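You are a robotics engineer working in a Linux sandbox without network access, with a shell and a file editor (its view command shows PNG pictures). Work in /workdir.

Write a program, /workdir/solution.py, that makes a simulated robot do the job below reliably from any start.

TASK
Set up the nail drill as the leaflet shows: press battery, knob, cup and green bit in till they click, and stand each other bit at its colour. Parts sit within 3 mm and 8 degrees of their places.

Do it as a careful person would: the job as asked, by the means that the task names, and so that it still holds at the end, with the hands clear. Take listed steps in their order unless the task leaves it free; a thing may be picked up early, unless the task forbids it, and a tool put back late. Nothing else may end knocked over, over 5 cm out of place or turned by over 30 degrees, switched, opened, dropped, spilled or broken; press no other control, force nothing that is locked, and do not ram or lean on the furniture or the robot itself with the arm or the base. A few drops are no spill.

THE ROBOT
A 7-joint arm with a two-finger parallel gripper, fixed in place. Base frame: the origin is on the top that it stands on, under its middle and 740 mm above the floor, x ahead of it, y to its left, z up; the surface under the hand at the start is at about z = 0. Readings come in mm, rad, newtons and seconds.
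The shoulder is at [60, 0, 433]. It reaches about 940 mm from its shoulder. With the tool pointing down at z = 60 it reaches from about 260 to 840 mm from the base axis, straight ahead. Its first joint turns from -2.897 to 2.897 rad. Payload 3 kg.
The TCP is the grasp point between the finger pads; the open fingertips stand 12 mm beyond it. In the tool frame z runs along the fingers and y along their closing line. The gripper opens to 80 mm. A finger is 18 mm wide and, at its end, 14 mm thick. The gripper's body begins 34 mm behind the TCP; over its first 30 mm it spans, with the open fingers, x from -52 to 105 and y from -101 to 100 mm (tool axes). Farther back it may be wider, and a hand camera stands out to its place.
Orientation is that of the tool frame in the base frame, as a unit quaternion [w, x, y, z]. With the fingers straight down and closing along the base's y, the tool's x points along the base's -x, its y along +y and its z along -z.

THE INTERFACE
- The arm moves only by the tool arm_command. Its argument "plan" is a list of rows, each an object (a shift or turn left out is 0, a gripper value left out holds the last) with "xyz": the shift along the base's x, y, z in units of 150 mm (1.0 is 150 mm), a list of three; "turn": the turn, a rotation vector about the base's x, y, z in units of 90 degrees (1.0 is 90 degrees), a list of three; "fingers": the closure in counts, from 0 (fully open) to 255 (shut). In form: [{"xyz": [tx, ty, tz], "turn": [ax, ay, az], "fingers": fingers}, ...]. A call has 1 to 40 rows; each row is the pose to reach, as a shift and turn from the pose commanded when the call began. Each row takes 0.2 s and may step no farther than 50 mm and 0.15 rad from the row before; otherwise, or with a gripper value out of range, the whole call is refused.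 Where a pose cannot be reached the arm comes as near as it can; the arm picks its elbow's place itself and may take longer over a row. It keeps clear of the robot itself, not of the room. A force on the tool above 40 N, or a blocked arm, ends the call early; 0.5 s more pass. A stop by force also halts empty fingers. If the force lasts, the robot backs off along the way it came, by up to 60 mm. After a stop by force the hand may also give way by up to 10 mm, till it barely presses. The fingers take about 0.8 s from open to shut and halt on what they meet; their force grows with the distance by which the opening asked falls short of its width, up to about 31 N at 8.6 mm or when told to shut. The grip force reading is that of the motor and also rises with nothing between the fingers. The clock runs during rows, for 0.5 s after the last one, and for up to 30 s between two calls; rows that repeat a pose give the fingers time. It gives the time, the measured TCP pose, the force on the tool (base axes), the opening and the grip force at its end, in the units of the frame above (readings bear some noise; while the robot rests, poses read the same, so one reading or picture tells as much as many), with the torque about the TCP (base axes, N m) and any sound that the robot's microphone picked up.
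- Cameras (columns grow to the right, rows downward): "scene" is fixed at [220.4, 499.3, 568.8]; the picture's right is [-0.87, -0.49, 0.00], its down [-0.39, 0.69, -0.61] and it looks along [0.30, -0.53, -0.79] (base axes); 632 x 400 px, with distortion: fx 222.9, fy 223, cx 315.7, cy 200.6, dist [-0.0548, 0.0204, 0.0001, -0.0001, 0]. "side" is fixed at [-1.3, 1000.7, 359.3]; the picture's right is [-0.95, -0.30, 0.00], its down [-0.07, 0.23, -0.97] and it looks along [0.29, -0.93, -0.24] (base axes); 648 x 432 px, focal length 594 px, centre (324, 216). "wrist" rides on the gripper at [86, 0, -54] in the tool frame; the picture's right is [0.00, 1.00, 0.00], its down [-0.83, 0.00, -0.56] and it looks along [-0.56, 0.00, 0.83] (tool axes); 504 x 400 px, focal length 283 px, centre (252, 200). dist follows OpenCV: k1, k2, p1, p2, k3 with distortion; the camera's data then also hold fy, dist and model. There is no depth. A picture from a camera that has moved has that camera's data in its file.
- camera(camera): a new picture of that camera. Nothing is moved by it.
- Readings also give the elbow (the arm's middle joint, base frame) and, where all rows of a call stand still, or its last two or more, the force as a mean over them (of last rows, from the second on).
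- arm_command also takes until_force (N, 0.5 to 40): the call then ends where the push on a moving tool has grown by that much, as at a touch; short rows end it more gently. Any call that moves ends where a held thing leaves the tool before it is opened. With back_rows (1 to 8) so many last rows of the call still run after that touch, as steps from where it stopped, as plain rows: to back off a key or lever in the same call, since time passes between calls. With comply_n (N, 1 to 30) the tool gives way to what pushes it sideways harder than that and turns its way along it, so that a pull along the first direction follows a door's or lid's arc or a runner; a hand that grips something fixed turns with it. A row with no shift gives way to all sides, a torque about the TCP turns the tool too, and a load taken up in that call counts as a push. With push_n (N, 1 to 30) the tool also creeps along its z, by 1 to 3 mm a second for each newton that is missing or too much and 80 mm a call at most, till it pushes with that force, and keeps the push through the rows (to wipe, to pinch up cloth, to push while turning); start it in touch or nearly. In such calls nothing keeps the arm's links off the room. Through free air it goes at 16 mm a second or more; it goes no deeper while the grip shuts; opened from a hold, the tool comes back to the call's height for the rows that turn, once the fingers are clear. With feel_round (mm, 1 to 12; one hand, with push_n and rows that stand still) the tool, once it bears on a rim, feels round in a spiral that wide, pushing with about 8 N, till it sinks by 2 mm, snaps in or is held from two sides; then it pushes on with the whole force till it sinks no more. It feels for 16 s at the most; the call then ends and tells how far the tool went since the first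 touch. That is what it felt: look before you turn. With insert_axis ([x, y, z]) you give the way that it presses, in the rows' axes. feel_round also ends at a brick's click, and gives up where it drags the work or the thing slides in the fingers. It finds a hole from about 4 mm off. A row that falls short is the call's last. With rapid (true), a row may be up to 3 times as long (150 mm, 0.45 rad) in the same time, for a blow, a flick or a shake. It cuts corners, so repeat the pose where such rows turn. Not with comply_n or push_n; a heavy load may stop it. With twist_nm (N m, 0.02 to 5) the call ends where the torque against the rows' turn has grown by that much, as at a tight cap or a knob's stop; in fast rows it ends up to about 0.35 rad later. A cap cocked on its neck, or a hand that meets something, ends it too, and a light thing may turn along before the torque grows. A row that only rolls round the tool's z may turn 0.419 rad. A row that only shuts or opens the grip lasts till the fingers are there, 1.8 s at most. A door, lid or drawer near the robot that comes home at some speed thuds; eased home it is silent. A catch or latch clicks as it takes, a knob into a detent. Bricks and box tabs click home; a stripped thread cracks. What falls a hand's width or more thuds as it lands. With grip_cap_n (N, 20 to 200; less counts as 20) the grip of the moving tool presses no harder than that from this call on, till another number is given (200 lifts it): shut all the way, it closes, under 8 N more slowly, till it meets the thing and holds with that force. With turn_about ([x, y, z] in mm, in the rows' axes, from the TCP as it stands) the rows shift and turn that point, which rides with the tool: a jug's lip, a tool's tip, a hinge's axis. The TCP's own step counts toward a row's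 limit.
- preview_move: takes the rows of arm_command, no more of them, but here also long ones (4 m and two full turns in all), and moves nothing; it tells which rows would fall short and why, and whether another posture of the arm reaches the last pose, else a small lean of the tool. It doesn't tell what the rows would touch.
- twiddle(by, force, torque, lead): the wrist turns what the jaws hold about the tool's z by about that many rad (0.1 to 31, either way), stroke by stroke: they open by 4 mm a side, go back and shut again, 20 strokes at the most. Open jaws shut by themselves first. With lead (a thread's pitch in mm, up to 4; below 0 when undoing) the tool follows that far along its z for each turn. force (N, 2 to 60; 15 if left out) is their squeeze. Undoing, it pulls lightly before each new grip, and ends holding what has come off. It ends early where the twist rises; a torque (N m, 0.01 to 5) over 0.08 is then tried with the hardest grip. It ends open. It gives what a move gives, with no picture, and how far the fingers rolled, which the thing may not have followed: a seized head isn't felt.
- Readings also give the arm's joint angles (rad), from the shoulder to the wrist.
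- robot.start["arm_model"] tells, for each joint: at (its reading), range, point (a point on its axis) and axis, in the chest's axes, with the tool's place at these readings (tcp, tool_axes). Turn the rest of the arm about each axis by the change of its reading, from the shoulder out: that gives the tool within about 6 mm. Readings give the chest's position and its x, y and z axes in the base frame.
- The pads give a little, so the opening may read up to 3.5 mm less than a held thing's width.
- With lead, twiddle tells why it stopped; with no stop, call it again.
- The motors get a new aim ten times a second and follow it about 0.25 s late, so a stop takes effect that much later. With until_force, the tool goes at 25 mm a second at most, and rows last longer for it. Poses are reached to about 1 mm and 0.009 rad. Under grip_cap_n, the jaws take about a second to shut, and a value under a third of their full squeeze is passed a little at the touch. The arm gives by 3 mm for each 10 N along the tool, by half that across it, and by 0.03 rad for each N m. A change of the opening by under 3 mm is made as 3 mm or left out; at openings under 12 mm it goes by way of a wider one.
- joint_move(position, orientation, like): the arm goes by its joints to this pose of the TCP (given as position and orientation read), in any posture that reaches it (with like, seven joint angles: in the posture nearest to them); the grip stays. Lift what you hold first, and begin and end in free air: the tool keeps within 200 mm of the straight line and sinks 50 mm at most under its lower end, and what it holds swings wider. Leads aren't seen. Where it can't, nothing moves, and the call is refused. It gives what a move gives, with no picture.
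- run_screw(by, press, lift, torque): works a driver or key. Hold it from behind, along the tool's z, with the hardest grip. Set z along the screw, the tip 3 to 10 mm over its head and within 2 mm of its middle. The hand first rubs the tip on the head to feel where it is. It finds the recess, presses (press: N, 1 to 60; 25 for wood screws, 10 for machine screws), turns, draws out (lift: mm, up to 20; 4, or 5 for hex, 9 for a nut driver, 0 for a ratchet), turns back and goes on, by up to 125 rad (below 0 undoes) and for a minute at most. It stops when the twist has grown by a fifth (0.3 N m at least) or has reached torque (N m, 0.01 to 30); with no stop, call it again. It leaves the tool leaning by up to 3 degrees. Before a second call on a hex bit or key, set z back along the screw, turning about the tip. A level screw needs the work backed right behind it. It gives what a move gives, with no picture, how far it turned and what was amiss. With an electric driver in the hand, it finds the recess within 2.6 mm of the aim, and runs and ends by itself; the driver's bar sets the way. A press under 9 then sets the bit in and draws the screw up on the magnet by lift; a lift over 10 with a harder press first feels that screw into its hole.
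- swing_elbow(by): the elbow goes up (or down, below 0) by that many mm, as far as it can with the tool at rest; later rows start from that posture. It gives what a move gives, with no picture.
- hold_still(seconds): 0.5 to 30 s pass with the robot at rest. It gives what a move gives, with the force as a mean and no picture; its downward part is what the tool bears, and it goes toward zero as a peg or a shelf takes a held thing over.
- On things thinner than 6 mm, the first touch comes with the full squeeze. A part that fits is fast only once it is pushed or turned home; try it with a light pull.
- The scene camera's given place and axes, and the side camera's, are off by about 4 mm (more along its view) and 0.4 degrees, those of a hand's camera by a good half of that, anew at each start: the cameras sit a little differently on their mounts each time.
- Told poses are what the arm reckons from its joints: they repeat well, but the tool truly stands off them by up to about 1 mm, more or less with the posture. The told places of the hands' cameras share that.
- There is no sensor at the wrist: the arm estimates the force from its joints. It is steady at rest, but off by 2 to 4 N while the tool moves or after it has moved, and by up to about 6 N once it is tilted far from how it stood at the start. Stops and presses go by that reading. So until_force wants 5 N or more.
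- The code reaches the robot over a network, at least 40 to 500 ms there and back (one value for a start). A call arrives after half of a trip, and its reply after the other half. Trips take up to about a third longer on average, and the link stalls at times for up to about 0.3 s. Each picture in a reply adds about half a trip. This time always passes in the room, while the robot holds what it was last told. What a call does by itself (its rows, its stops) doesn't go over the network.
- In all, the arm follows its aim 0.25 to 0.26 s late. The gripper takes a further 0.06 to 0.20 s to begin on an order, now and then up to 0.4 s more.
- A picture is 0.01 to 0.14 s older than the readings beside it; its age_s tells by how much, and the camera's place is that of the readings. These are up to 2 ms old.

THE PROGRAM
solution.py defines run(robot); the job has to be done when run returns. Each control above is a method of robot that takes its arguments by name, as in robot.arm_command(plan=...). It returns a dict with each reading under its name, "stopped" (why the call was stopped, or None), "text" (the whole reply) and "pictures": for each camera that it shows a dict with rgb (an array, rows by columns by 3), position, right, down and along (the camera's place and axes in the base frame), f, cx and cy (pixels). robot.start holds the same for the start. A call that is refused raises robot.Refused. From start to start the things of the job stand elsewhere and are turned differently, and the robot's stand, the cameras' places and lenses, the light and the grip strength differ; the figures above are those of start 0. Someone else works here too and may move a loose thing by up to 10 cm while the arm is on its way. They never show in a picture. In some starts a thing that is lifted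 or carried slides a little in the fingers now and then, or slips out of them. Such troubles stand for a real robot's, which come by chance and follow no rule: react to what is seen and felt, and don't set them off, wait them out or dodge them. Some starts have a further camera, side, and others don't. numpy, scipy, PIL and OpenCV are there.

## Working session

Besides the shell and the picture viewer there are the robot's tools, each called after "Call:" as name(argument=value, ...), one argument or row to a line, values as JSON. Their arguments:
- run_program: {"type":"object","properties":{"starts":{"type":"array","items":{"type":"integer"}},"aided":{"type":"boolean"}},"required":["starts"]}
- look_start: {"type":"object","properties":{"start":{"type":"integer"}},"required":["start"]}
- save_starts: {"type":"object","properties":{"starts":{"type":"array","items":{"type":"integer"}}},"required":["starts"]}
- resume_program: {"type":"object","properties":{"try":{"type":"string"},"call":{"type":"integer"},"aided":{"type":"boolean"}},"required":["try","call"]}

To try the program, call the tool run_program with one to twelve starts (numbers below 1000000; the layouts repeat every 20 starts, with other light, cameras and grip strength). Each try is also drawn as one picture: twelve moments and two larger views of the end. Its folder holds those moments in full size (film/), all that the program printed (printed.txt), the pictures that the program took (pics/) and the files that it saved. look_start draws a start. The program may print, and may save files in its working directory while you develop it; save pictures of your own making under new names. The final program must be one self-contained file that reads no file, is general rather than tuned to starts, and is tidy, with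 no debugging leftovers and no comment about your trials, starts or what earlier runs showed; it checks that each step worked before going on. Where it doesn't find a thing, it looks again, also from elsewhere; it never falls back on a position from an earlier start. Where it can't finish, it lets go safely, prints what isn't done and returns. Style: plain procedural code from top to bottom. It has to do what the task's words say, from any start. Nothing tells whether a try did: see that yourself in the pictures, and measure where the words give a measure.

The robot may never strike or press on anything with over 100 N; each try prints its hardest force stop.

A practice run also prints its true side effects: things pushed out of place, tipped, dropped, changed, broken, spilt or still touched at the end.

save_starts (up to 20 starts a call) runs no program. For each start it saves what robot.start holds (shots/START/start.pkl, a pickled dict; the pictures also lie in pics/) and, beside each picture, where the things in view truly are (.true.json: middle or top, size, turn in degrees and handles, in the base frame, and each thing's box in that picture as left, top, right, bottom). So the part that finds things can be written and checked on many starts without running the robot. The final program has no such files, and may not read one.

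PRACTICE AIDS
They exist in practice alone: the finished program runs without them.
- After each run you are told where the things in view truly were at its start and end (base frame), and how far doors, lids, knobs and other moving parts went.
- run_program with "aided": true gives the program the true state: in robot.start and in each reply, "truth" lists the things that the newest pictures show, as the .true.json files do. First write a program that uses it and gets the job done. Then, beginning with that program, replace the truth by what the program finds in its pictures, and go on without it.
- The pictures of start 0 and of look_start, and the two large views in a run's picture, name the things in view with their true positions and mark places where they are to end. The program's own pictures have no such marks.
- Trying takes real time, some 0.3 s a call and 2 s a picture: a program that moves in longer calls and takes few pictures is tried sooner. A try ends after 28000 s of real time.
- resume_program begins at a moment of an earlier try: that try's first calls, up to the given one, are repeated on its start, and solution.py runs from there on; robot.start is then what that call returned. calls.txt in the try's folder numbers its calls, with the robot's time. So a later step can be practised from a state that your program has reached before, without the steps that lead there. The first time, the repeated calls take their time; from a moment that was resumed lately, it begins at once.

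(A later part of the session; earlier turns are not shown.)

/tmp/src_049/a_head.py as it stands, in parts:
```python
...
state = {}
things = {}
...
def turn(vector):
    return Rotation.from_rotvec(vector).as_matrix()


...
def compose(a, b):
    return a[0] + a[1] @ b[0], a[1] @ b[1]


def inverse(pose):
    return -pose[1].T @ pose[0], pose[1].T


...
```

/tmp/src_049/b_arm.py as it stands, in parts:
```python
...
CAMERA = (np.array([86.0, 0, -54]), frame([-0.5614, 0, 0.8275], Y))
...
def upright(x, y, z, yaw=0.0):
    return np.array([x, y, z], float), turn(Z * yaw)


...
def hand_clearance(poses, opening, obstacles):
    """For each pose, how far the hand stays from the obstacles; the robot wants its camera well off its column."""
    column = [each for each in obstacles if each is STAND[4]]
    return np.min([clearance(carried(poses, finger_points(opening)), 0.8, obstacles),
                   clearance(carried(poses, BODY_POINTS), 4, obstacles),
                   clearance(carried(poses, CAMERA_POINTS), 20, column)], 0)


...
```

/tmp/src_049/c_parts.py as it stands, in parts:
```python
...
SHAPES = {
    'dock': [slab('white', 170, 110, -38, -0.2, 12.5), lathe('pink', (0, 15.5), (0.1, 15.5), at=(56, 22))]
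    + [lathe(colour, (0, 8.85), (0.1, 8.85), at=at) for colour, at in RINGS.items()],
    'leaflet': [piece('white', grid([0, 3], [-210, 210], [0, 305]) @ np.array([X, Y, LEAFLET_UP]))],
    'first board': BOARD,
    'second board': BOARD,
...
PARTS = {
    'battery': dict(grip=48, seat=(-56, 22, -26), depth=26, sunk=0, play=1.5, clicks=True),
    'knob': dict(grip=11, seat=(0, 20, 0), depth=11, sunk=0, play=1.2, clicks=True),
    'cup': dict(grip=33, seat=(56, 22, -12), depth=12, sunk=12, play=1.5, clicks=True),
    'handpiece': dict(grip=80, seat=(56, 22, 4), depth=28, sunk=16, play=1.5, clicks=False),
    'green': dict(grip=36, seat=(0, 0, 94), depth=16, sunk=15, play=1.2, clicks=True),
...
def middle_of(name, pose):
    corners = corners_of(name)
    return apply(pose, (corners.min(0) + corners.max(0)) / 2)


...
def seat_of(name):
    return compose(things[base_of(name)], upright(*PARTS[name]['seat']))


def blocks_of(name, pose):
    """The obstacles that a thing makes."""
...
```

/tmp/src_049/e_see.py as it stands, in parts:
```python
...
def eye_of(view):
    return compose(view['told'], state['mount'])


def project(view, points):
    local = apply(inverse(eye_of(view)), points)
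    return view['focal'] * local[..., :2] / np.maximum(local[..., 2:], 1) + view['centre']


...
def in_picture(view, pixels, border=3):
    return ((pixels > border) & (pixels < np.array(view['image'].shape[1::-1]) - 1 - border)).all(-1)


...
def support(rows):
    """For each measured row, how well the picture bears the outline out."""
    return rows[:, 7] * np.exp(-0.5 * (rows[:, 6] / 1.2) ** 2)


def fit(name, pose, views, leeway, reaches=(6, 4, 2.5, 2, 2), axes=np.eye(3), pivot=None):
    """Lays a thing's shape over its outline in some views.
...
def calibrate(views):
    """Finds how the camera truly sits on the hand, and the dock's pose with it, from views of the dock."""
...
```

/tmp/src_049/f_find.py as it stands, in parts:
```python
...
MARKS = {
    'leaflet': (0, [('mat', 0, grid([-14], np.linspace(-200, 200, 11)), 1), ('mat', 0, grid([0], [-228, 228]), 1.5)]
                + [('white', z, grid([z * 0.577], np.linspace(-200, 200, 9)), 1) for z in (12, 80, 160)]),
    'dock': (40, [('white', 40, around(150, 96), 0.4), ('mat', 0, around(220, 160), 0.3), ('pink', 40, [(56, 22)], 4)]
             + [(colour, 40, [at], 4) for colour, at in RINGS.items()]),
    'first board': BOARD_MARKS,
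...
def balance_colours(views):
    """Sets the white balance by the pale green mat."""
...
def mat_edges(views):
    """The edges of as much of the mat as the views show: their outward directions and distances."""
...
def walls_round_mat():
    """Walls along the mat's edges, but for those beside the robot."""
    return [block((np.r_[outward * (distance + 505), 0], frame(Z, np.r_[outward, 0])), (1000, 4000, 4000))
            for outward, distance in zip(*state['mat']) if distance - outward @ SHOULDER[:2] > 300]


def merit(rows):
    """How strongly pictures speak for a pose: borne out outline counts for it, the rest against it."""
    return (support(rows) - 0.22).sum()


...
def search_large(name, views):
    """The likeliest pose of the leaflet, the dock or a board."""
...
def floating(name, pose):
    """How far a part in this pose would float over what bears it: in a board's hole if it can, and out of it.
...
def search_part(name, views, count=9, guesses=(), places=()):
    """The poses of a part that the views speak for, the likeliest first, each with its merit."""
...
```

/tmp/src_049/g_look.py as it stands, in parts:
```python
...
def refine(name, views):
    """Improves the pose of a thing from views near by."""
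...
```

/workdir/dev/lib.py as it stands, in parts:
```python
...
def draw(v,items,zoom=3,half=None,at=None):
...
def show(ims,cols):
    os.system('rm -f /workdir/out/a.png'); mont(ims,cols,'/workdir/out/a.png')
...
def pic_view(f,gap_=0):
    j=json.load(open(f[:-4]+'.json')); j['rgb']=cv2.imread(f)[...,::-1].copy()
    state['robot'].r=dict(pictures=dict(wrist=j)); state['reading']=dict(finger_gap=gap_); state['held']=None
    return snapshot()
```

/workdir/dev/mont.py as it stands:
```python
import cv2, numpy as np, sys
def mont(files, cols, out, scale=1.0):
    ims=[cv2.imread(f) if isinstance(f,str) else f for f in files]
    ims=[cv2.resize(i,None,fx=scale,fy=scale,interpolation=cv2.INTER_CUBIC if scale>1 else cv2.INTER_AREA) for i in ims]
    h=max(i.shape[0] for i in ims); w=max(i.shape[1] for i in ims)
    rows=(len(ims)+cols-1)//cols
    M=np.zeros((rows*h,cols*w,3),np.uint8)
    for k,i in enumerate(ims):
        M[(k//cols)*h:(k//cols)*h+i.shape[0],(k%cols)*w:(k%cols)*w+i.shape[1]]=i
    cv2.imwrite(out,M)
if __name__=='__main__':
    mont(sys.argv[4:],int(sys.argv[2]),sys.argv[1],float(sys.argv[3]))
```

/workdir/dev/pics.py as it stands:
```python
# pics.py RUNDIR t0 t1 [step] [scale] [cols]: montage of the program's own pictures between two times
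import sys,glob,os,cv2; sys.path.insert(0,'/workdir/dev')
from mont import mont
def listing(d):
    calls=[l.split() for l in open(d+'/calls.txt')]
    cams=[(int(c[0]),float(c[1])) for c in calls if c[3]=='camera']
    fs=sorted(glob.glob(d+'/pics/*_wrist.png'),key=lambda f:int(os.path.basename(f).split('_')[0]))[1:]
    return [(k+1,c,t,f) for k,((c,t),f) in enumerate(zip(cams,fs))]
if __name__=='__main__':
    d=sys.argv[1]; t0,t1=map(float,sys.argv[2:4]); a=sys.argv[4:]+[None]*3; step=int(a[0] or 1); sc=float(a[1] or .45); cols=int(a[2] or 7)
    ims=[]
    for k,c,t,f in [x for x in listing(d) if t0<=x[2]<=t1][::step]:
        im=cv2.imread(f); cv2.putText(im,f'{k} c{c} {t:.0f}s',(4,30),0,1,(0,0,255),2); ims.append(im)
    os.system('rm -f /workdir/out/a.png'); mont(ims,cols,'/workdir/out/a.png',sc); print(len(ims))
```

```bash
cd /workdir; python dev/pics.py runs/049_start413 330 1250 1 0.3 11
```

```text
91
```

View /workdir/out/a.png

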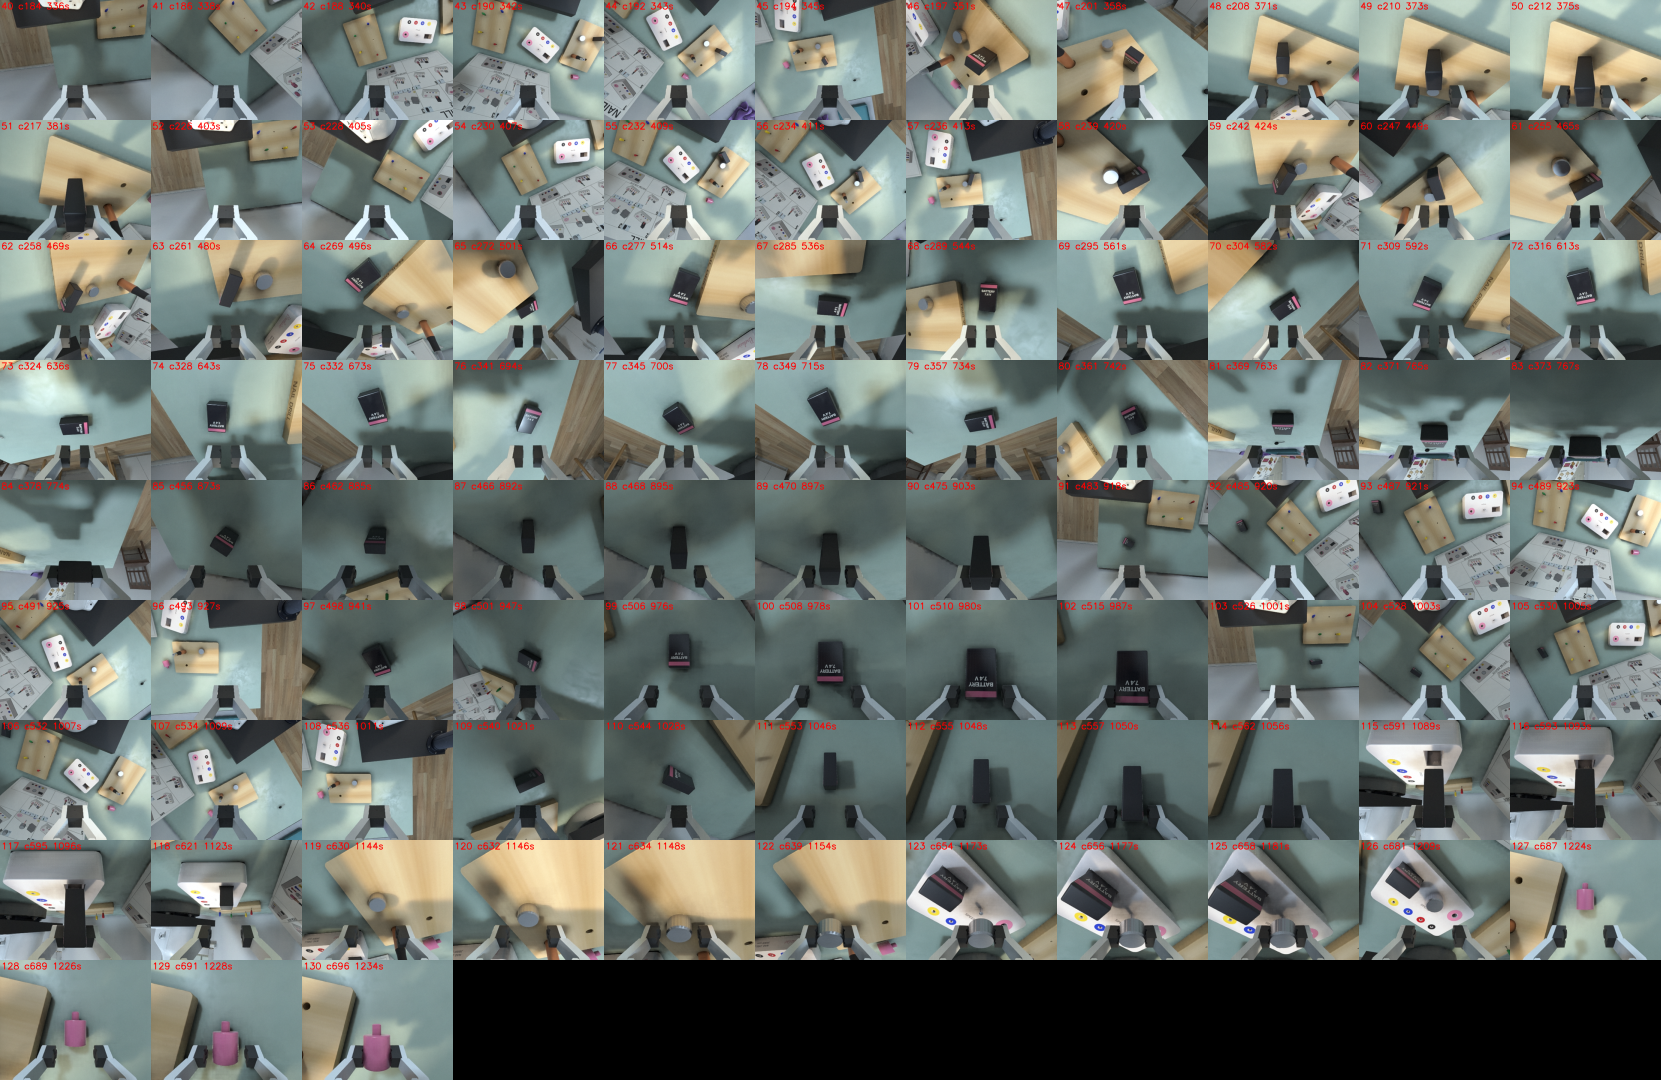

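```bash
cd /workdir; python - <<'E'
import sys; sys.path.insert(0,'dev')
from pics import listing
for s in (410,418):
    L=listing(f'runs/049_start{s}'); print(s,[(k,round(t)) for k,c,t,f in L][-32:])
E
python dev/pics.py runs/049_start410 1000 1170 1 0.5 6
```

```text
410 [(101, 951), (102, 954), (103, 962), (104, 970), (105, 976), (106, 989), (107, 991), (108, 993), (109, 1001), (110, 1017), (111, 1021), (112, 1024), (113, 1033), (114, 1041), (115, 1049), (116, 1057), (117, 1066), (118, 1075), (119, 1083), (120, 1091), (121, 1098), (122, 1106), (123, 1114), (124, 1118), (125, 1139), (126, 1142), (127, 1144), (128, 1153), (129, 1159), (130, 1164), (131, 1172), (132, 1177)]
418 [(127, 1254), (128, 1257), (129, 1266), (130, 1281), (131, 1288), (132, 1302), (133, 1304), (134, 1306), (135, 1314), (136, 1343), (137, 1346), (138, 1349), (139, 1358), (140, 1367), (141, 1377), (142, 1384), (143, 1394), (144, 1403), (145, 1411), (146, 1419), (147, 1428), (148, 1436), (149, 1445), (150, 1449), (151, 1477), (152, 1480), (153, 1483), (154, 1510), (155, 1516), (156, 1522), (157, 1529), (158, 1534)]
22
```

View /workdir/out/a.png

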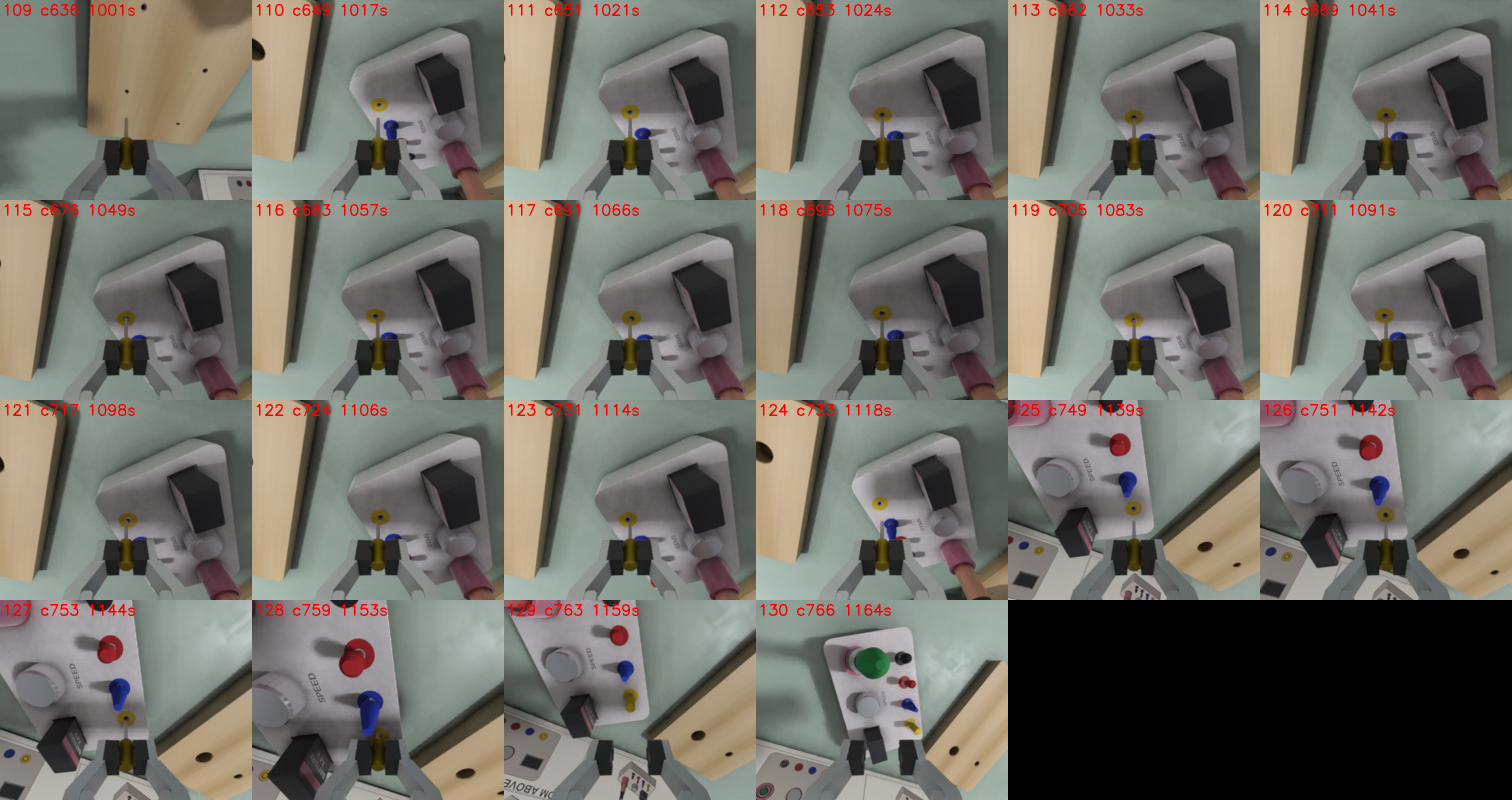

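```bash
cd /workdir/dev; cat > t13.py <<'E'
from lib import *
for s,a,b,c in ((410,110,124,127),(418,136,150,153)):
    L=listing(f'/workdir/runs/049_start{s}'); V={k:pic_view(f,10) for k,_,t,f in L if k<20 or a<=k<=c}
    things.clear(); state['mount']=upright(0,0,0)
    n=next(i for i in range(1,12) if V[i]['told'][0][2]<420)
    views=[V[k] for k in range(1,n)]
    balance_colours(views); state['mat']=mat_edges(views)
    for m in MARKS: things[m]=search_large(m,views)
    calibrate([V[k] for k in range(n,n+6)])
    state['seated']=[m for m in PARTS if m!='yellow']
    things['dock']=refine('dock',[V[k] for k in range(a,a+3)])
    for m in state['seated']: things[m]=seat_of(m)
    print(s,state['mount'][0],things['dock'][0],seat_of('yellow')[0])
    for k in list(range(a,b))+[c]:
        hand=compose(V[k]['told'],inverse(CAMERA))
        cl={m:round(hand_clearance((hand[0][None]-3*Z,hand[1][None]),10,blocks_of(m,things[m]))[0]) for m in ('green','handpiece','battery','blue')}
        print(k,hand[0]-seat_of('yellow')[0],hand[1][:,2],cl)
E
python t13.py
```

```text
410 [ 0.52  0.76 -1.1 ] [365.97 -91.1   40.17] [415.96 -57.9   22.17]
110 [ 0.48  0.86 81.52] [ 0.02  0.01 -1.  ] {'green': 29, 'handpiece': 36, 'battery': 32, 'blue': 22}
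111 [ 0.1   1.15 69.18] [ 0.02 -0.01 -1.  ] {'green': 27, 'handpiece': 30, 'battery': 27, 'blue': 14}
112 [-0.68  0.92 64.22] [ 0.02 -0.01 -1.  ] {'green': 27, 'handpiece': 27, 'battery': 27, 'blue': 12}
113 [-1.18  1.04 62.15] [ 0.05 -0.02 -1.  ] {'green': 23, 'handpiece': 23, 'battery': 27, 'blue': 12}
114 [-2.39  1.87 61.71] [ 0.03 -0.02 -1.  ] {'green': 23, 'handpiece': 24, 'battery': 27, 'blue': 11}
115 [ 0.25  0.32 62.94] [ 0.07 -0.03 -1.  ] {'green': 22, 'handpiece': 23, 'battery': 26, 'blue': 14}
116 [-1.81 -1.01 61.84] [ 0.01 -0.01 -1.  ] {'green': 27, 'handpiece': 27, 'battery': 25, 'blue': 12}
117 [ 0.34  2.   61.57] [ 0.05 -0.03 -1.  ] {'green': 23, 'handpiece': 24, 'battery': 28, 'blue': 13}
118 [-3.82  2.71 62.72] [ 0.03 -0.02 -1.  ] {'green': 21, 'handpiece': 22, 'battery': 28, 'blue': 9}
119 [ 2.46 -1.61 62.03] [ 0.03 -0.02 -1.  ] {'green': 29, 'handpiece': 29, 'battery': 24, 'blue': 17}
120 [-2.52  0.31 63.03] [ 0.05 -0.03 -1.  ] {'green': 22, 'handpiece': 23, 'battery': 26, 'blue': 11}
121 [ 2.54  1.09 62.9 ] [ 0.08 -0.04 -1.  ] {'green': 22, 'handpiece': 23, 'battery': 27, 'blue': 16}
122 [-0.18  3.57 62.61] [ 0.06 -0.04 -1.  ] {'green': 19, 'handpiece': 21, 'battery': 29, 'blue': 12}
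123 [ 0.63 -2.1  62.16] [ 0.05 -0.03 -1.  ] {'green': 26, 'handpiece': 27, 'battery': 24, 'blue': 15}
127 [-0.29  0.37 63.7 ] [-0.07  0.01 -1.  ] {'green': 40, 'handpiece': 40, 'battery': 27, 'blue': 15}
418 [-1.66 -0.23 -2.72] [290.68 257.29  39.87] [259.95 308.81  21.87]
136 [ 0.69  1.28 81.08] [ 0.02  0.01 -1.  ] {'green': 29, 'handpiece': 37, 'battery': 30, 'blue': 23}
137 [-0.2   0.6  68.85] [ 0.02  0.01 -1.  ] {'green': 28, 'handpiece': 31, 'battery': 26, 'blue': 15}
138 [-0.12  0.43 63.22] [ 0.02  0.   -1.  ] {'green': 29, 'handpiece': 30, 'battery': 26, 'blue': 14}
139 [-0.25 -0.04 63.75] [ 0.04  0.05 -1.  ] {'green': 23, 'handpiece': 25, 'battery': 26, 'blue': 14}
140 [-1.51 -1.93 61.31] [ 0.02  0.02 -1.  ] {'green': 25, 'handpiece': 26, 'battery': 27, 'blue': 11}
141 [-0.88  1.39 61.51] [ 0.02  0.01 -1.  ] {'green': 29, 'handpiece': 29, 'battery': 27, 'blue': 14}
142 [ 1.13 -0.28 62.66] [ 0.01 -0.   -1.  ] {'green': 30, 'handpiece': 31, 'battery': 25, 'blue': 14}
143 [-2.    0.78 61.62] [ 0.02  0.01 -1.  ] {'green': 28, 'handpiece': 28, 'battery': 28, 'blue': 13}
144 [-2.26 -2.89 63.02] [ 0.01  0.01 -1.  ] {'green': 25, 'handpiece': 26, 'battery': 28, 'blue': 10}
145 [ 1.24  3.98 63.46] [ 0.02  0.02 -1.  ] {'green': 32, 'handpiece': 32, 'battery': 25, 'blue': 18}
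146 [ 0.13 -2.3  63.35] [ 0.02  0.02 -1.  ] {'green': 26, 'handpiece': 27, 'battery': 25, 'blue': 12}
147 [-1.39  2.98 63.11] [ 0.03  0.04 -1.  ] {'green': 27, 'handpiece': 28, 'battery': 27, 'blue': 16}
148 [-3.61 -0.57 63.9 ] [ 0.02  0.01 -1.  ] {'green': 25, 'handpiece': 27, 'battery': 29, 'blue': 11}
149 [ 2.33  0.89 62.63] [ 0.03  0.01 -1.  ] {'green': 30, 'handpiece': 31, 'battery': 23, 'blue': 16}
153 [-0.82  0.06 62.94] [ 0.01  0.02 -1.  ] {'green': 40, 'handpiece': 40, 'battery': 27, 'blue': 15}
```

Call:
run_program(
  starts=[420,421,422,423,424,425,426,427,428,429],
)

```text
start 420: the program ran to its end; ended at 1211 s after 648 calls; force stops 0; side effects: none; picture: runs/050_start420/film.png
truly, at the start (base frame, mm): nail drill dock middle [327.0, 165.0, 26.0], turned 162.0 degrees; drill handpiece middle [303.0, 368.0, 59.0], turned 82.0 degrees; polishing bit middle [310.0, -129.0, 28.0], turned 100.0 degrees; polishing bit middle [178.0, -70.0, 29.0], turned 100.0 degrees; polishing bit middle [334.0, -42.0, 29.0], turned 100.0 degrees; polishing bit middle [257.0, -56.0, 27.0], turned 100.0 degrees; drill battery pack middle [194.0, 454.0, 49.0], turned -78.0 degrees; speed knob middle [209.0, 377.0, 29.0], turned 82.0 degrees; handpiece cup middle [485.0, 463.0, 15.0], turned 63.0 degrees; polishing bit middle [226.0, -143.0, 30.0], turned 100.0 degrees; nail drill parts board middle [249.0, 411.0, 10.0], turned -98.0 degrees
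truly, at the end (base frame, mm): nail drill dock middle [327.0, 165.0, 26.0], turned 162.0 degrees; drill handpiece middle [267.0, 161.0, 99.0], turned 178.0 degrees; polishing bit middle [384.0, 185.0, 45.0], turned -88.0 degrees; polishing bit middle [353.0, 194.0, 46.0], turned 131.0 degrees; polishing bit middle [323.0, 204.0, 46.0], turned 127.0 degrees; polishing bit middle [293.0, 214.0, 44.0], turned 150.0 degrees; drill battery pack middle [374.0, 127.0, 44.0], turned 162.0 degrees; speed knob middle [321.0, 146.0, 49.0], turned -82.0 degrees; handpiece cup middle [267.0, 161.0, 50.0], turned -45.0 degrees; polishing bit middle [267.0, 161.0, 163.0], turned 175.0 degrees; nail drill leaflet middle [554.0, 199.0, 133.0], turned -90.0 degrees; nail drill parts board middle [263.0, -95.0, 10.0], turned -80.0 degrees
The nail drill is set up.

start 421: the program ran to its end; ended at 1076 s after 666 calls; force stops 0; side effects: none; picture: runs/050_start421/film.png
truly, at the start (base frame, mm): nail drill dock middle [371.0, -43.0, 26.0], turned 145.0 degrees; drill handpiece middle [558.0, 81.0, 59.0], turned 42.0 degrees; polishing bit middle [216.0, -249.0, 28.0], turned 47.0 degrees; polishing bit middle [240.0, -72.0, 7.0], turned 84.0 degrees; polishing bit middle [299.0, -216.0, 29.0], turned 47.0 degrees; polishing bit middle [242.0, -162.0, 27.0], turned 47.0 degrees; drill battery pack middle [531.0, 218.0, 49.0], turned -118.0 degrees; speed knob middle [492.0, 149.0, 29.0], turned 42.0 degrees; handpiece cup middle [611.0, 135.0, 30.0], turned 42.0 degrees; polishing bit middle [154.0, -189.0, 30.0], turned 47.0 degrees; nail drill leaflet middle [630.0, -172.0, 133.0], turned -132.0 degrees; nail drill parts board middle [545.0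, 149.0, 10.0], turned -138.0 degrees; nail drill parts board middle [214.0, -191.0, 10.0], turned -133.0 degrees
truly, at the end (base frame, mm): nail drill dock middle [371.0, -43.0, 26.0], turned 145.0 degrees; drill handpiece middle [313.0, -29.0, 99.0], turned 155.0 degrees; polishing bit middle [430.0, -41.0, 45.0], turned -110.0 degrees; polishing bit middle [404.0, -23.0, 46.0], turned -102.0 degrees; polishing bit middle [378.0, -5.0, 46.0], turned 80.0 degrees; polishing bit middle [352.0, 14.0, 44.0], turned 47.0 degrees; drill battery pack middle [404.0, -94.0, 43.0], turned 144.0 degrees; speed knob middle [359.0, -60.0, 49.0], turned -89.0 degrees; handpiece cup middle [312.0, -29.0, 50.0], turned 23.0 degrees; polishing bit middle [313.0, -29.0, 163.0], turned 88.0 degrees
Trouble: the yellow is not where it was.
The nail drill is set up.

start 422: the program ran to its end; ended at 1172 s after 622 calls; force stops 0; side effects: none; picture: runs/050_start422/film.png
truly, at the start (base frame, mm): nail drill dock middle [312.0, 194.0, 26.0], turned 147.0 degrees; drill handpiece middle [321.0, 390.0, 59.0], turned 87.0 degrees; polishing bit middle [314.0, -135.0, 28.0], turned 91.0 degrees; polishing bit middle [351.0, -53.0, 29.0], turned 91.0 degrees; polishing bit middle [285.0, 23.0, 5.0], turned -87.0 degrees; drill battery pack middle [205.0, 467.0, 49.0], turned -73.0 degrees; speed knob middle [226.0, 390.0, 29.0], turned 87.0 degrees; handpiece cup middle [321.0, 465.0, 30.0], turned 87.0 degrees; polishing bit middle [229.0, -136.0, 30.0], turned 91.0 degrees; nail drill leaflet middle [576.0, 179.0, 133.0], turned -90.0 degrees
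truly, at the end (base frame, mm): nail drill dock middle [312.0, 194.0, 26.0], turned 147.0 degrees; drill handpiece middle [253.0, 205.0, 99.0], turned -75.0 degrees; polishing bit middle [372.0, 198.0, 45.0], turned 63.0 degrees; polishing bit middle [345.0, 215.0, 46.0], turned 82.0 degrees; polishing bit middle [317.0, 233.0, 46.0], turned -108.0 degrees; polishing bit middle [291.0, 249.0, 44.0], turned -15.0 degrees; drill battery pack middle [347.0, 145.0, 43.0], turned -32.0 degrees; speed knob middle [301.0, 177.0, 49.0], turned 124.0 degrees; handpiece cup middle [253.0, 205.0, 50.0], turned 117.0 degrees; polishing bit middle [253.0, 205.0, 163.0], turned 161.0 degrees; nail drill leaflet middle [576.0, 179.0, 133.0], turned -90.0 degrees; nail drill parts board middle [273.0, -95.0, 10.0], turned -89.0 degrees
The nail drill is set up.

start 423: the program ran to its end; ended at 764 s after 528 calls; force stops 0; side effects: none; picture: runs/050_start423/film.png
truly, at the start (base frame, mm): nail drill dock middle [335.0, 217.0, 26.0], turned 8.0 degrees; drill handpiece middle [331.0, 461.0, 59.0], turned 84.0 degrees; polishing bit middle [290.0, -12.0, 28.0], turned 90.0 degrees; polishing bit middle [170.0, 69.0, 29.0], turned 90.0 degrees; polishing bit middle [329.0, 69.0, 29.0], turned 90.0 degrees; polishing bit middle [250.0, 69.0, 27.0], turned 90.0 degrees; drill battery pack middle [219.0, 543.0, 49.0], turned -76.0 degrees; speed knob middle [236.0, 466.0, 29.0], turned 84.0 degrees; handpiece cup middle [414.0, 542.0, 21.0], turned 3.0 degrees; polishing bit middle [205.0, -11.0, 30.0], turned 90.0 degrees; nail drill parts board middle [250.0, 29.0, 10.0], turned -90.0 degrees; nail drill leaflet middle [579.0, 243.0, 133.0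], turned -89.0 degrees
truly, at the end (base frame, mm): nail drill dock middle [335.0, 218.0, 26.0], turned 8.0 degrees; drill handpiece middle [330.0, 461.0, 59.0], turned 83.0 degrees; polishing bit middle [290.0, -12.0, 28.0], turned 90.0 degrees; polishing bit middle [170.0, 69.0, 29.0], turned 90.0 degrees; polishing bit middle [329.0, 69.0, 29.0], turned 90.0 degrees; polishing bit middle [250.0, 69.0, 27.0], turned 90.0 degrees; drill battery pack middle [276.0, 231.0, 44.0], turned 8.0 degrees; speed knob middle [332.0, 237.0, 49.0], turned -50.0 degrees; handpiece cup middle [386.0, 244.0, 62.0], turned 39.0 degrees; polishing bit middle [205.0, -11.0, 30.0], turned 90.0 degrees; nail drill parts board middle [250.0, 29.0, 10.0], turned -90.0 degrees; nail drill leaflet middle [579.0, 243.0, 133.0], turned -89.0 degrees
No click was heard from the cup.
Trouble: the hand was held up on its way.
Trouble: the hand was held up on its way.
Trouble: the hand was held up on its way.
Trouble: the hand was held up on its way.
Trouble: the hand was held up on its way.
Trouble: the hand was held up on its way.
Trouble: the hand was held up on its way.
Not done: handpiece, green, black, red, blue, yellow

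start 424: the program ran to its end; ended at 1386 s after 905 calls; force stops 0; side effects: none; picture: runs/050_start424/film.png
truly, at the start (base frame, mm): nail drill dock middle [336.0, 193.0, 26.0], turned -15.0 degrees; drill handpiece middle [310.0, 383.0, 59.0], turned 90.0 degrees; polishing bit middle [294.0, -126.0, 28.0], turned 90.0 degrees; polishing bit middle [173.0, -46.0, 29.0], turned 91.0 degrees; polishing bit middle [331.0, -45.0, 29.0], turned 91.0 degrees; polishing bit middle [253.0, -45.0, 27.0], turned 91.0 degrees; drill battery pack middle [190.0, 453.0, 49.0], turned -70.0 degrees; speed knob middle [215.0, 378.0, 29.0], turned 90.0 degrees; handpiece cup middle [430.0, 431.0, 15.0], turned 83.0 degrees; polishing bit middle [208.0, -126.0, 30.0], turned 91.0 degrees; nail drill leaflet middle [560.0, 172.0, 133.0], turned -90.0 degrees; nail drill parts board middle [250.0, 418.0, 10.0], turned -90.0 degrees
truly, at the end (base frame, mm): nail drill dock middle [337.0, 194.0, 26.0], turned -15.0 degrees; drill handpiece middle [397.0, 200.0, 99.0], turned 98.0 degrees; polishing bit middle [280.0, 172.0, 45.0], turned -104.0 degrees; polishing bit middle [312.0, 163.0, 46.0], turned -145.0 degrees; polishing bit middle [343.0, 155.0, 46.0], turned -37.0 degrees; polishing bit middle [373.0, 146.0, 44.0], turned 37.0 degrees; drill battery pack middle [288.0, 230.0, 44.0], turned 165.0 degrees; speed knob middle [342.0, 213.0, 49.0], turned -70.0 degrees; handpiece cup middle [396.0, 200.0, 50.0], turned -76.0 degrees; polishing bit middle [397.0, 200.0, 163.0], turned 158.0 degrees; nail drill leaflet middle [560.0, 172.0, 133.0], turned -90.0 degrees; nail drill parts board middle [253.0, -85.0, 10.0], turned -89.0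 degrees
Trouble: the cup slipped out of the fingers.
Trouble: the blue did not go in.
Trouble: the yellow slipped out of the fingers.
The nail drill is set up.

start 425: the program ran to its end; ended at 991 s after 640 calls; force stops 0; side effects: none; picture: runs/050_start425/film.png
truly, at the start (base frame, mm): nail drill dock middle [315.0, 203.0, 26.0], turned -43.0 degrees; drill handpiece middle [340.0, 383.0, 59.0], turned 90.0 degrees; polishing bit middle [320.0, -114.0, 28.0], turned 95.0 degrees; polishing bit middle [194.0, -44.0, 29.0], turned 95.0 degrees; polishing bit middle [352.0, -30.0, 29.0], turned 95.0 degrees; polishing bit middle [273.0, -37.0, 27.0], turned 95.0 degrees; drill battery pack middle [220.0, 453.0, 49.0], turned -70.0 degrees; speed knob middle [245.0, 378.0, 29.0], turned 90.0 degrees; handpiece cup middle [427.0, 398.0, 15.0], turned 76.0 degrees; polishing bit middle [235.0, -120.0, 30.0], turned 95.0 degrees; nail drill leaflet middle [556.0, 45.0, 133.0], turned -97.0 degrees; nail drill parts board middle [280.0, 418.0, 10.0], turned -90.0 degrees
truly, at the end (base frame, mm): nail drill dock middle [315.0, 203.0, 26.0], turned -43.0 degrees; drill handpiece middle [371.0, 182.0, 99.0], turned -12.0 degrees; polishing bit middle [256.0, 209.0, 45.0], turned 106.0 degrees; polishing bit middle [279.0, 188.0, 46.0], turned -161.0 degrees; polishing bit middle [303.0, 166.0, 46.0], turned -157.0 degrees; polishing bit middle [326.0, 144.0, 44.0], turned 13.0 degrees; drill battery pack middle [289.0, 257.0, 43.0], turned 137.0 degrees; speed knob middle [329.0, 218.0, 49.0], turned -2.0 degrees; handpiece cup middle [371.0, 182.0, 50.0], turned -71.0 degrees; polishing bit middle [371.0, 182.0, 163.0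], turned 170.0 degrees; nail drill leaflet middle [556.0, 45.0, 133.0], turned -97.0 degrees; nail drill parts board middle [277.0, -77.0, 10.0], turned -85.0 degrees
The nail drill is set up.

start 426: the program ran to its end; ended at 1053 s after 662 calls; force stops 0; side effects: none; picture: runs/050_start426/film.png
truly, at the start (base frame, mm): nail drill dock middle [312.0, 123.0, 26.0], turned 156.0 degrees; drill handpiece middle [312.0, 319.0, 59.0], turned 92.0 degrees; polishing bit middle [312.0, -173.0, 28.0], turned 100.0 degrees; polishing bit middle [336.0, -87.0, 29.0], turned 100.0 degrees; polishing bit middle [258.0, -101.0, 27.0], turned 100.0 degrees; drill battery pack middle [189.0, 384.0, 49.0], turned -68.0 degrees; speed knob middle [218.0, 310.0, 29.0], turned 92.0 degrees; handpiece cup middle [411.0, 422.0, 15.0], turned -75.0 degrees; polishing bit middle [228.0, -187.0, 30.0], turned 100.0 degrees; nail drill parts board middle [251.0, 352.0, 10.0], turned -88.0 degrees; nail drill leaflet middle [545.0, 114.0, 133.0], turned -84.0 degrees
truly, at the end (base frame, mm): nail drill dock middle [312.0, 123.0, 26.0], turned 156.0 degrees; drill handpiece middle [252.0, 126.0, 99.0], turned 180.0 degrees; polishing bit middle [370.0, 137.0, 45.0], turned 173.0 degrees; polishing bit middle [341.0, 149.0, 46.0], turned 117.0 degrees; polishing bit middle [312.0, 162.0, 46.0], turned 105.0 degrees; polishing bit middle [283.0, 175.0, 44.0], turned 112.0 degrees; drill battery pack middle [354.0, 80.0, 43.0], turned -24.0 degrees; speed knob middle [304.0, 105.0, 49.0], turned 152.0 degrees; handpiece cup middle [252.0, 126.0, 50.0], turned -25.0 degrees; polishing bit middle [252.0, 126.0, 163.0], turned -154.0 degrees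; nail drill leaflet middle [545.0, 114.0, 133.0], turned -84.0 degrees
Trouble: the knob is not where it was.
The nail drill is set up.

start 427: the program ran to its end; ended at 1170 s after 675 calls; force stops 0; side effects: none; picture: runs/050_start427/film.png
truly, at the start (base frame, mm): nail drill dock middle [291.0, 168.0, 26.0], turned -69.0 degrees; drill handpiece middle [316.0, 388.0, 59.0], turned 101.0 degrees; polishing bit middle [313.0, -132.0, 28.0], turned 92.0 degrees; polishing bit middle [189.0, -56.0, 29.0], turned 92.0 degrees; polishing bit middle [348.0, -49.0, 29.0], turned 92.0 degrees; polishing bit middle [221.0, 21.0, 5.0], turned -120.0 degrees; drill battery pack middle [185.0, 435.0, 49.0], turned -59.0 degrees; speed knob middle [224.0, 366.0, 29.0], turned 101.0 degrees; handpiece cup middle [415.0, 456.0, 15.0], turned 96.0 degrees; polishing bit middle [228.0, -134.0, 30.0], turned 92.0 degrees; nail drill leaflet middle [565.0, 142.0, 133.0], turned -89.0 degrees; nail drill parts board middle [251.0, 412.0, 10.0], turned -79.0 degrees; nail drill parts board middle [271.0, -92.0, 10.0], turned -88.0 degrees
truly, at the end (base frame, mm): nail drill dock middle [290.0, 167.0, 26.0], turned -69.0 degrees; drill handpiece middle [331.0, 123.0, 99.0], turned 61.0 degrees; polishing bit middle [240.0, 199.0, 45.0], turned -74.0 degrees; polishing bit middle [251.0, 169.0, 46.0], turned 154.0 degrees; polishing bit middle [262.0, 139.0, 46.0], turned 57.0 degrees; polishing bit middle [274.0, 109.0, 44.0], turned 164.0 degrees; drill battery pack middle [290.0, 228.0, 43.0], turned -68.0 degrees; speed knob middle [309.0, 174.0, 49.0], turned -19.0 degrees; handpiece cup middle [331.0, 123.0, 50.0], turned -58.0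 degrees; polishing bit middle [331.0, 123.0, 163.0], turned -124.0 degrees; nail drill leaflet middle [565.0, 142.0, 133.0], turned -89.0 degrees; nail drill parts board middle [271.0, -92.0, 10.0], turned -88.0 degrees
The nail drill is set up.

start 428: the program ran to its end; ended at 1499 s after 812 calls; force stops 1, the hardest at 40 N; side effects: none; picture: runs/050_start428/film.png
truly, at the start (base frame, mm): nail drill dock middle [318.0, 162.0, 26.0], turned 87.0 degrees; drill handpiece middle [317.0, 367.0, 59.0], turned 97.0 degrees; polishing bit middle [310.0, -135.0, 28.0], turned 95.0 degrees; polishing bit middle [183.0, -64.0, 29.0], turned 95.0 degrees; polishing bit middle [341.0, -51.0, 29.0], turned 95.0 degrees; polishing bit middle [268.0, 27.0, 4.0], turned 139.0 degrees; drill battery pack middle [190.0, 422.0, 49.0], turned -63.0 degrees; speed knob middle [224.0, 351.0, 29.0], turned 97.0 degrees; handpiece cup middle [304.0, 441.0, 30.0], turned 97.0 degrees; polishing bit middle [224.0, -141.0, 30.0], turned 95.0 degrees; nail drill parts board middle [254.0, 395.0, 10.0], turned -83.0 degrees; nail drill leaflet middle [569.0, 76.0, 133.0], turned -91.0 degrees
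truly, at the end (base frame, mm): nail drill dock middle [318.0, 162.0, 26.0], turned 87.0 degrees; drill handpiece middle [299.0, 219.0, 99.0], turned 82.0 degrees; polishing bit middle [352.0, 112.0, 45.0], turned 73.0 degrees; polishing bit middle [354.0, 144.0, 46.0], turned 42.0 degrees; polishing bit middle [355.0, 176.0, 46.0], turned 127.0 degrees; polishing bit middle [357.0, 208.0, 44.0], turned -45.0 degrees; drill battery pack middle [294.0, 107.0, 44.0], turned -94.0 degrees; speed knob middle [298.0, 163.0, 49.0], turned 101.0 degrees; handpiece cup middle [299.0, 219.0, 50.0], turned 156.0 degrees; polishing bit middle [299.0, 219.0, 163.0], turned 111.0 degrees; nail drill leaflet middle [569.0, 76.0, 133.0], turned -91.0 degrees; nail drill parts board middle [266.0, -97.0, 10.0], turned -85.0 degrees
Trouble: the black is not where it was.
Trouble: the yellow slipped out of the fingers.
The nail drill is set up.

start 429: the program ran to its end; ended at 1324 s after 844 calls; force stops 0; side effects: none; picture: runs/050_start429/film.png
truly, at the start (base frame, mm): nail drill dock middle [384.0, -48.0, 26.0], turned -52.0 degrees; drill handpiece middle [564.0, 120.0, 59.0], turned 54.0 degrees; polishing bit middle [190.0, -239.0, 28.0], turned 47.0 degrees; polishing bit middle [157.0, -98.0, 29.0], turned 47.0 degrees; polishing bit middle [274.0, -205.0, 29.0], turned 47.0 degrees; polishing bit middle [317.0, -120.0, 5.0], turned -102.0 degrees; drill battery pack middle [508.0, 247.0, 49.0], turned -106.0 degrees; speed knob middle [484.0, 172.0, 29.0], turned 54.0 degrees; handpiece cup middle [676.0, 110.0, 17.0], turned -110.0 degrees; polishing bit middle [128.0, -180.0, 30.0], turned 47.0 degrees; nail drill parts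 board middle [536.0, 183.0, 10.0], turned -126.0 degrees
truly, at the end (base frame, mm): nail drill dock middle [383.0, -48.0, 26.0], turned -53.0 degrees; drill handpiece middle [434.0, -79.0, 99.0], turned 51.0 degrees; polishing bit middle [325.0, -32.0, 45.0], turned 44.0 degrees; polishing bit middle [345.0, -57.0, 46.0], turned 138.0 degrees; polishing bit middle [365.0, -83.0, 46.0], turned -146.0 degrees; polishing bit middle [384.0, -108.0, 44.0], turned 177.0 degrees; drill battery pack middle [367.0, 10.0, 44.0], turned -53.0 degrees; speed knob middle [399.0, -36.0, 49.0], turned -112.0 degrees; handpiece cup middle [435.0, -79.0, 50.0], turned -171.0 degrees; polishing bit middle [434.0, -79.0, 163.0], turned 135.0 degrees
Trouble: the hand was held up on its way.
Trouble: the hand was held up on its way.
Trouble: the hand was held up on its way.
Trouble: the hand has no room.
Trouble: the yellow did not find its way in.
The nail drill is set up.
```

```bash
cd /workdir; diff <(cat src/*.py) solution.py && echo same; python - <<'E'
import sys; sys.path.insert(0,'dev')
from pics import listing
L=listing('runs/050_start423'); print([(k,c,round(t)) for k,c,t,f in L][38:])
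E
python dev/pics.py runs/050_start423 330 640 1 0.45 7
```

```text
same
[(39, 163, 272), (40, 168, 279), (41, 182, 294), (42, 184, 298), (43, 186, 301), (44, 198, 318), (45, 204, 327), (46, 206, 330), (47, 208, 332), (48, 213, 338), (49, 228, 356), (50, 230, 359), (51, 232, 362), (52, 252, 382), (53, 274, 415), (54, 282, 429), (55, 284, 432), (56, 286, 433), (57, 291, 441), (58, 305, 455), (59, 308, 462), (60, 329, 486), (61, 331, 490), (62, 356, 527), (63, 360, 533), (64, 365, 542), (65, 367, 544), (66, 369, 546), (67, 374, 554), (68, 388, 568), (69, 391, 575), (70, 405, 593), (71, 428, 625), (72, 430, 627), (73, 436, 639), (74, 438, 641), (75, 440, 643), (76, 445, 650), (77, 459, 666), (78, 462, 674), (79, 476, 688), (80, 479, 696), (81, 493, 713), (82, 521, 753), (83, 524, 757), (84, 528, 764)]
27
```

View /workdir/out/a.png

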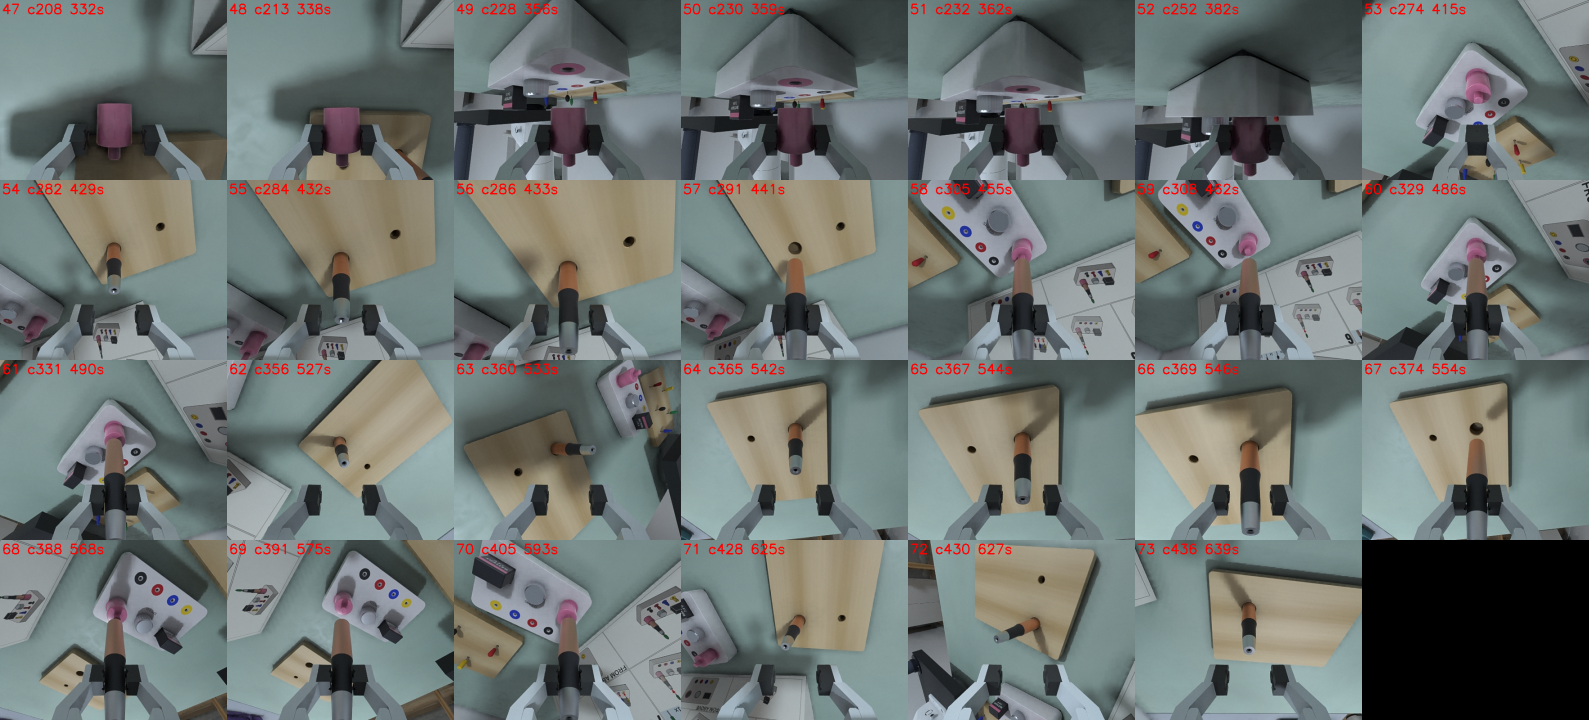

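```bash
cd /workdir/dev; cat > t14b.py <<'E'
from lib import *
L=listing('/workdir/runs/050_start423'); V={k:pic_view(f,80) for k,_,t,f in L if k<54}
n=next(i for i in range(1,12) if V[i]['told'][0][2]<420)
views=[V[k] for k in range(1,n)]
balance_colours(views); state['mat']=mat_edges(views); state['walls']=walls_round_mat(); state['seated']=[]
for m in MARKS: things[m]=search_large(m,views)
calibrate([V[k] for k in range(n,n+6)])
for m in set(MARKS)-{'dock'}: things[m]=fit(m,things[m],views,(5,5,.2,.01,.01,2))[0]
pickle.dump((dict(things),{k:x for k,x in state.items() if k not in('robot',)}),open('/workdir/out/world423.pkl','wb'))
c=np.array([414,542,21.]); print(n,{m:p[0] for m,p in things.items()})
F=search_part('cup',views); print([(round(m,1),middle_of('cup',p).round(),p[1][:,2],floating('cup',p)) for m,p in F[:3]])
ks=[k for k in range(n+6,48) if in_picture(V[k],project(V[k],c),40) and np.linalg.norm(eye_of(V[k])[0]-c)<260]; print(ks)
vs=[V[n+8],V[n+9]]
G=search_part('cup',vs,2,[F[0][1]]); print([(round(m,1),middle_of('cup',p).round(),p[1][:,2],floating('cup',p)) for m,p in G[:3]])
p=G[0][1]; mid=SHAPES['cup'][0]['middle']; q=compose(p,(2*mid,turn(X*np.pi)))
ims=[]
for h in (p,q):
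    h,rows=fit('cup',h,vs,(2,2,2,3,3,3),(3,2,2)); print(h[1][:,2],merit(rows),support(rows).mean(),floating('cup',h))
    ims+=[draw(v,[('cup',h)],2,70) for v in vs+[V[45],V[46]]]
show(ims,4)
E
python t14b.py
```

```text
5 {'leaflet': array([487.15, 242.26,   0.32]), 'dock': array([334.65, 217.3 ,  39.71]), 'first board': array([249.72,  29.18,  19.54]), 'second board': array([276.37, 501.79,  19.77])}
[(np.float64(20.5), array([424., 541.,  17.]), array([-0.38,  0.76, -0.52]), array([-6.85, -6.85])), (np.float64(19.2), array([422., 537.,  21.]), array([-0.85, -0.06,  0.52]), array([0.39, 0.39])), (np.float64(18.2), array([420., 531.,  27.]), array([-0.38,  0.76, -0.52]), array([-7.99, -7.99]))]
[12, 13, 14, 45, 46, 47]
[(np.float64(54.6), array([426., 541.,  17.]), array([-0.94,  0.1 ,  0.32]), array([-0.2, -0.2]))]
[-0.94  0.09  0.32] 96.61203378780398 0.5725986634591387 [-0.16 -0.16]
[ 0.95 -0.1  -0.31] 132.11722694133832 0.7751143989131861 [-10.23 -10.23]
```

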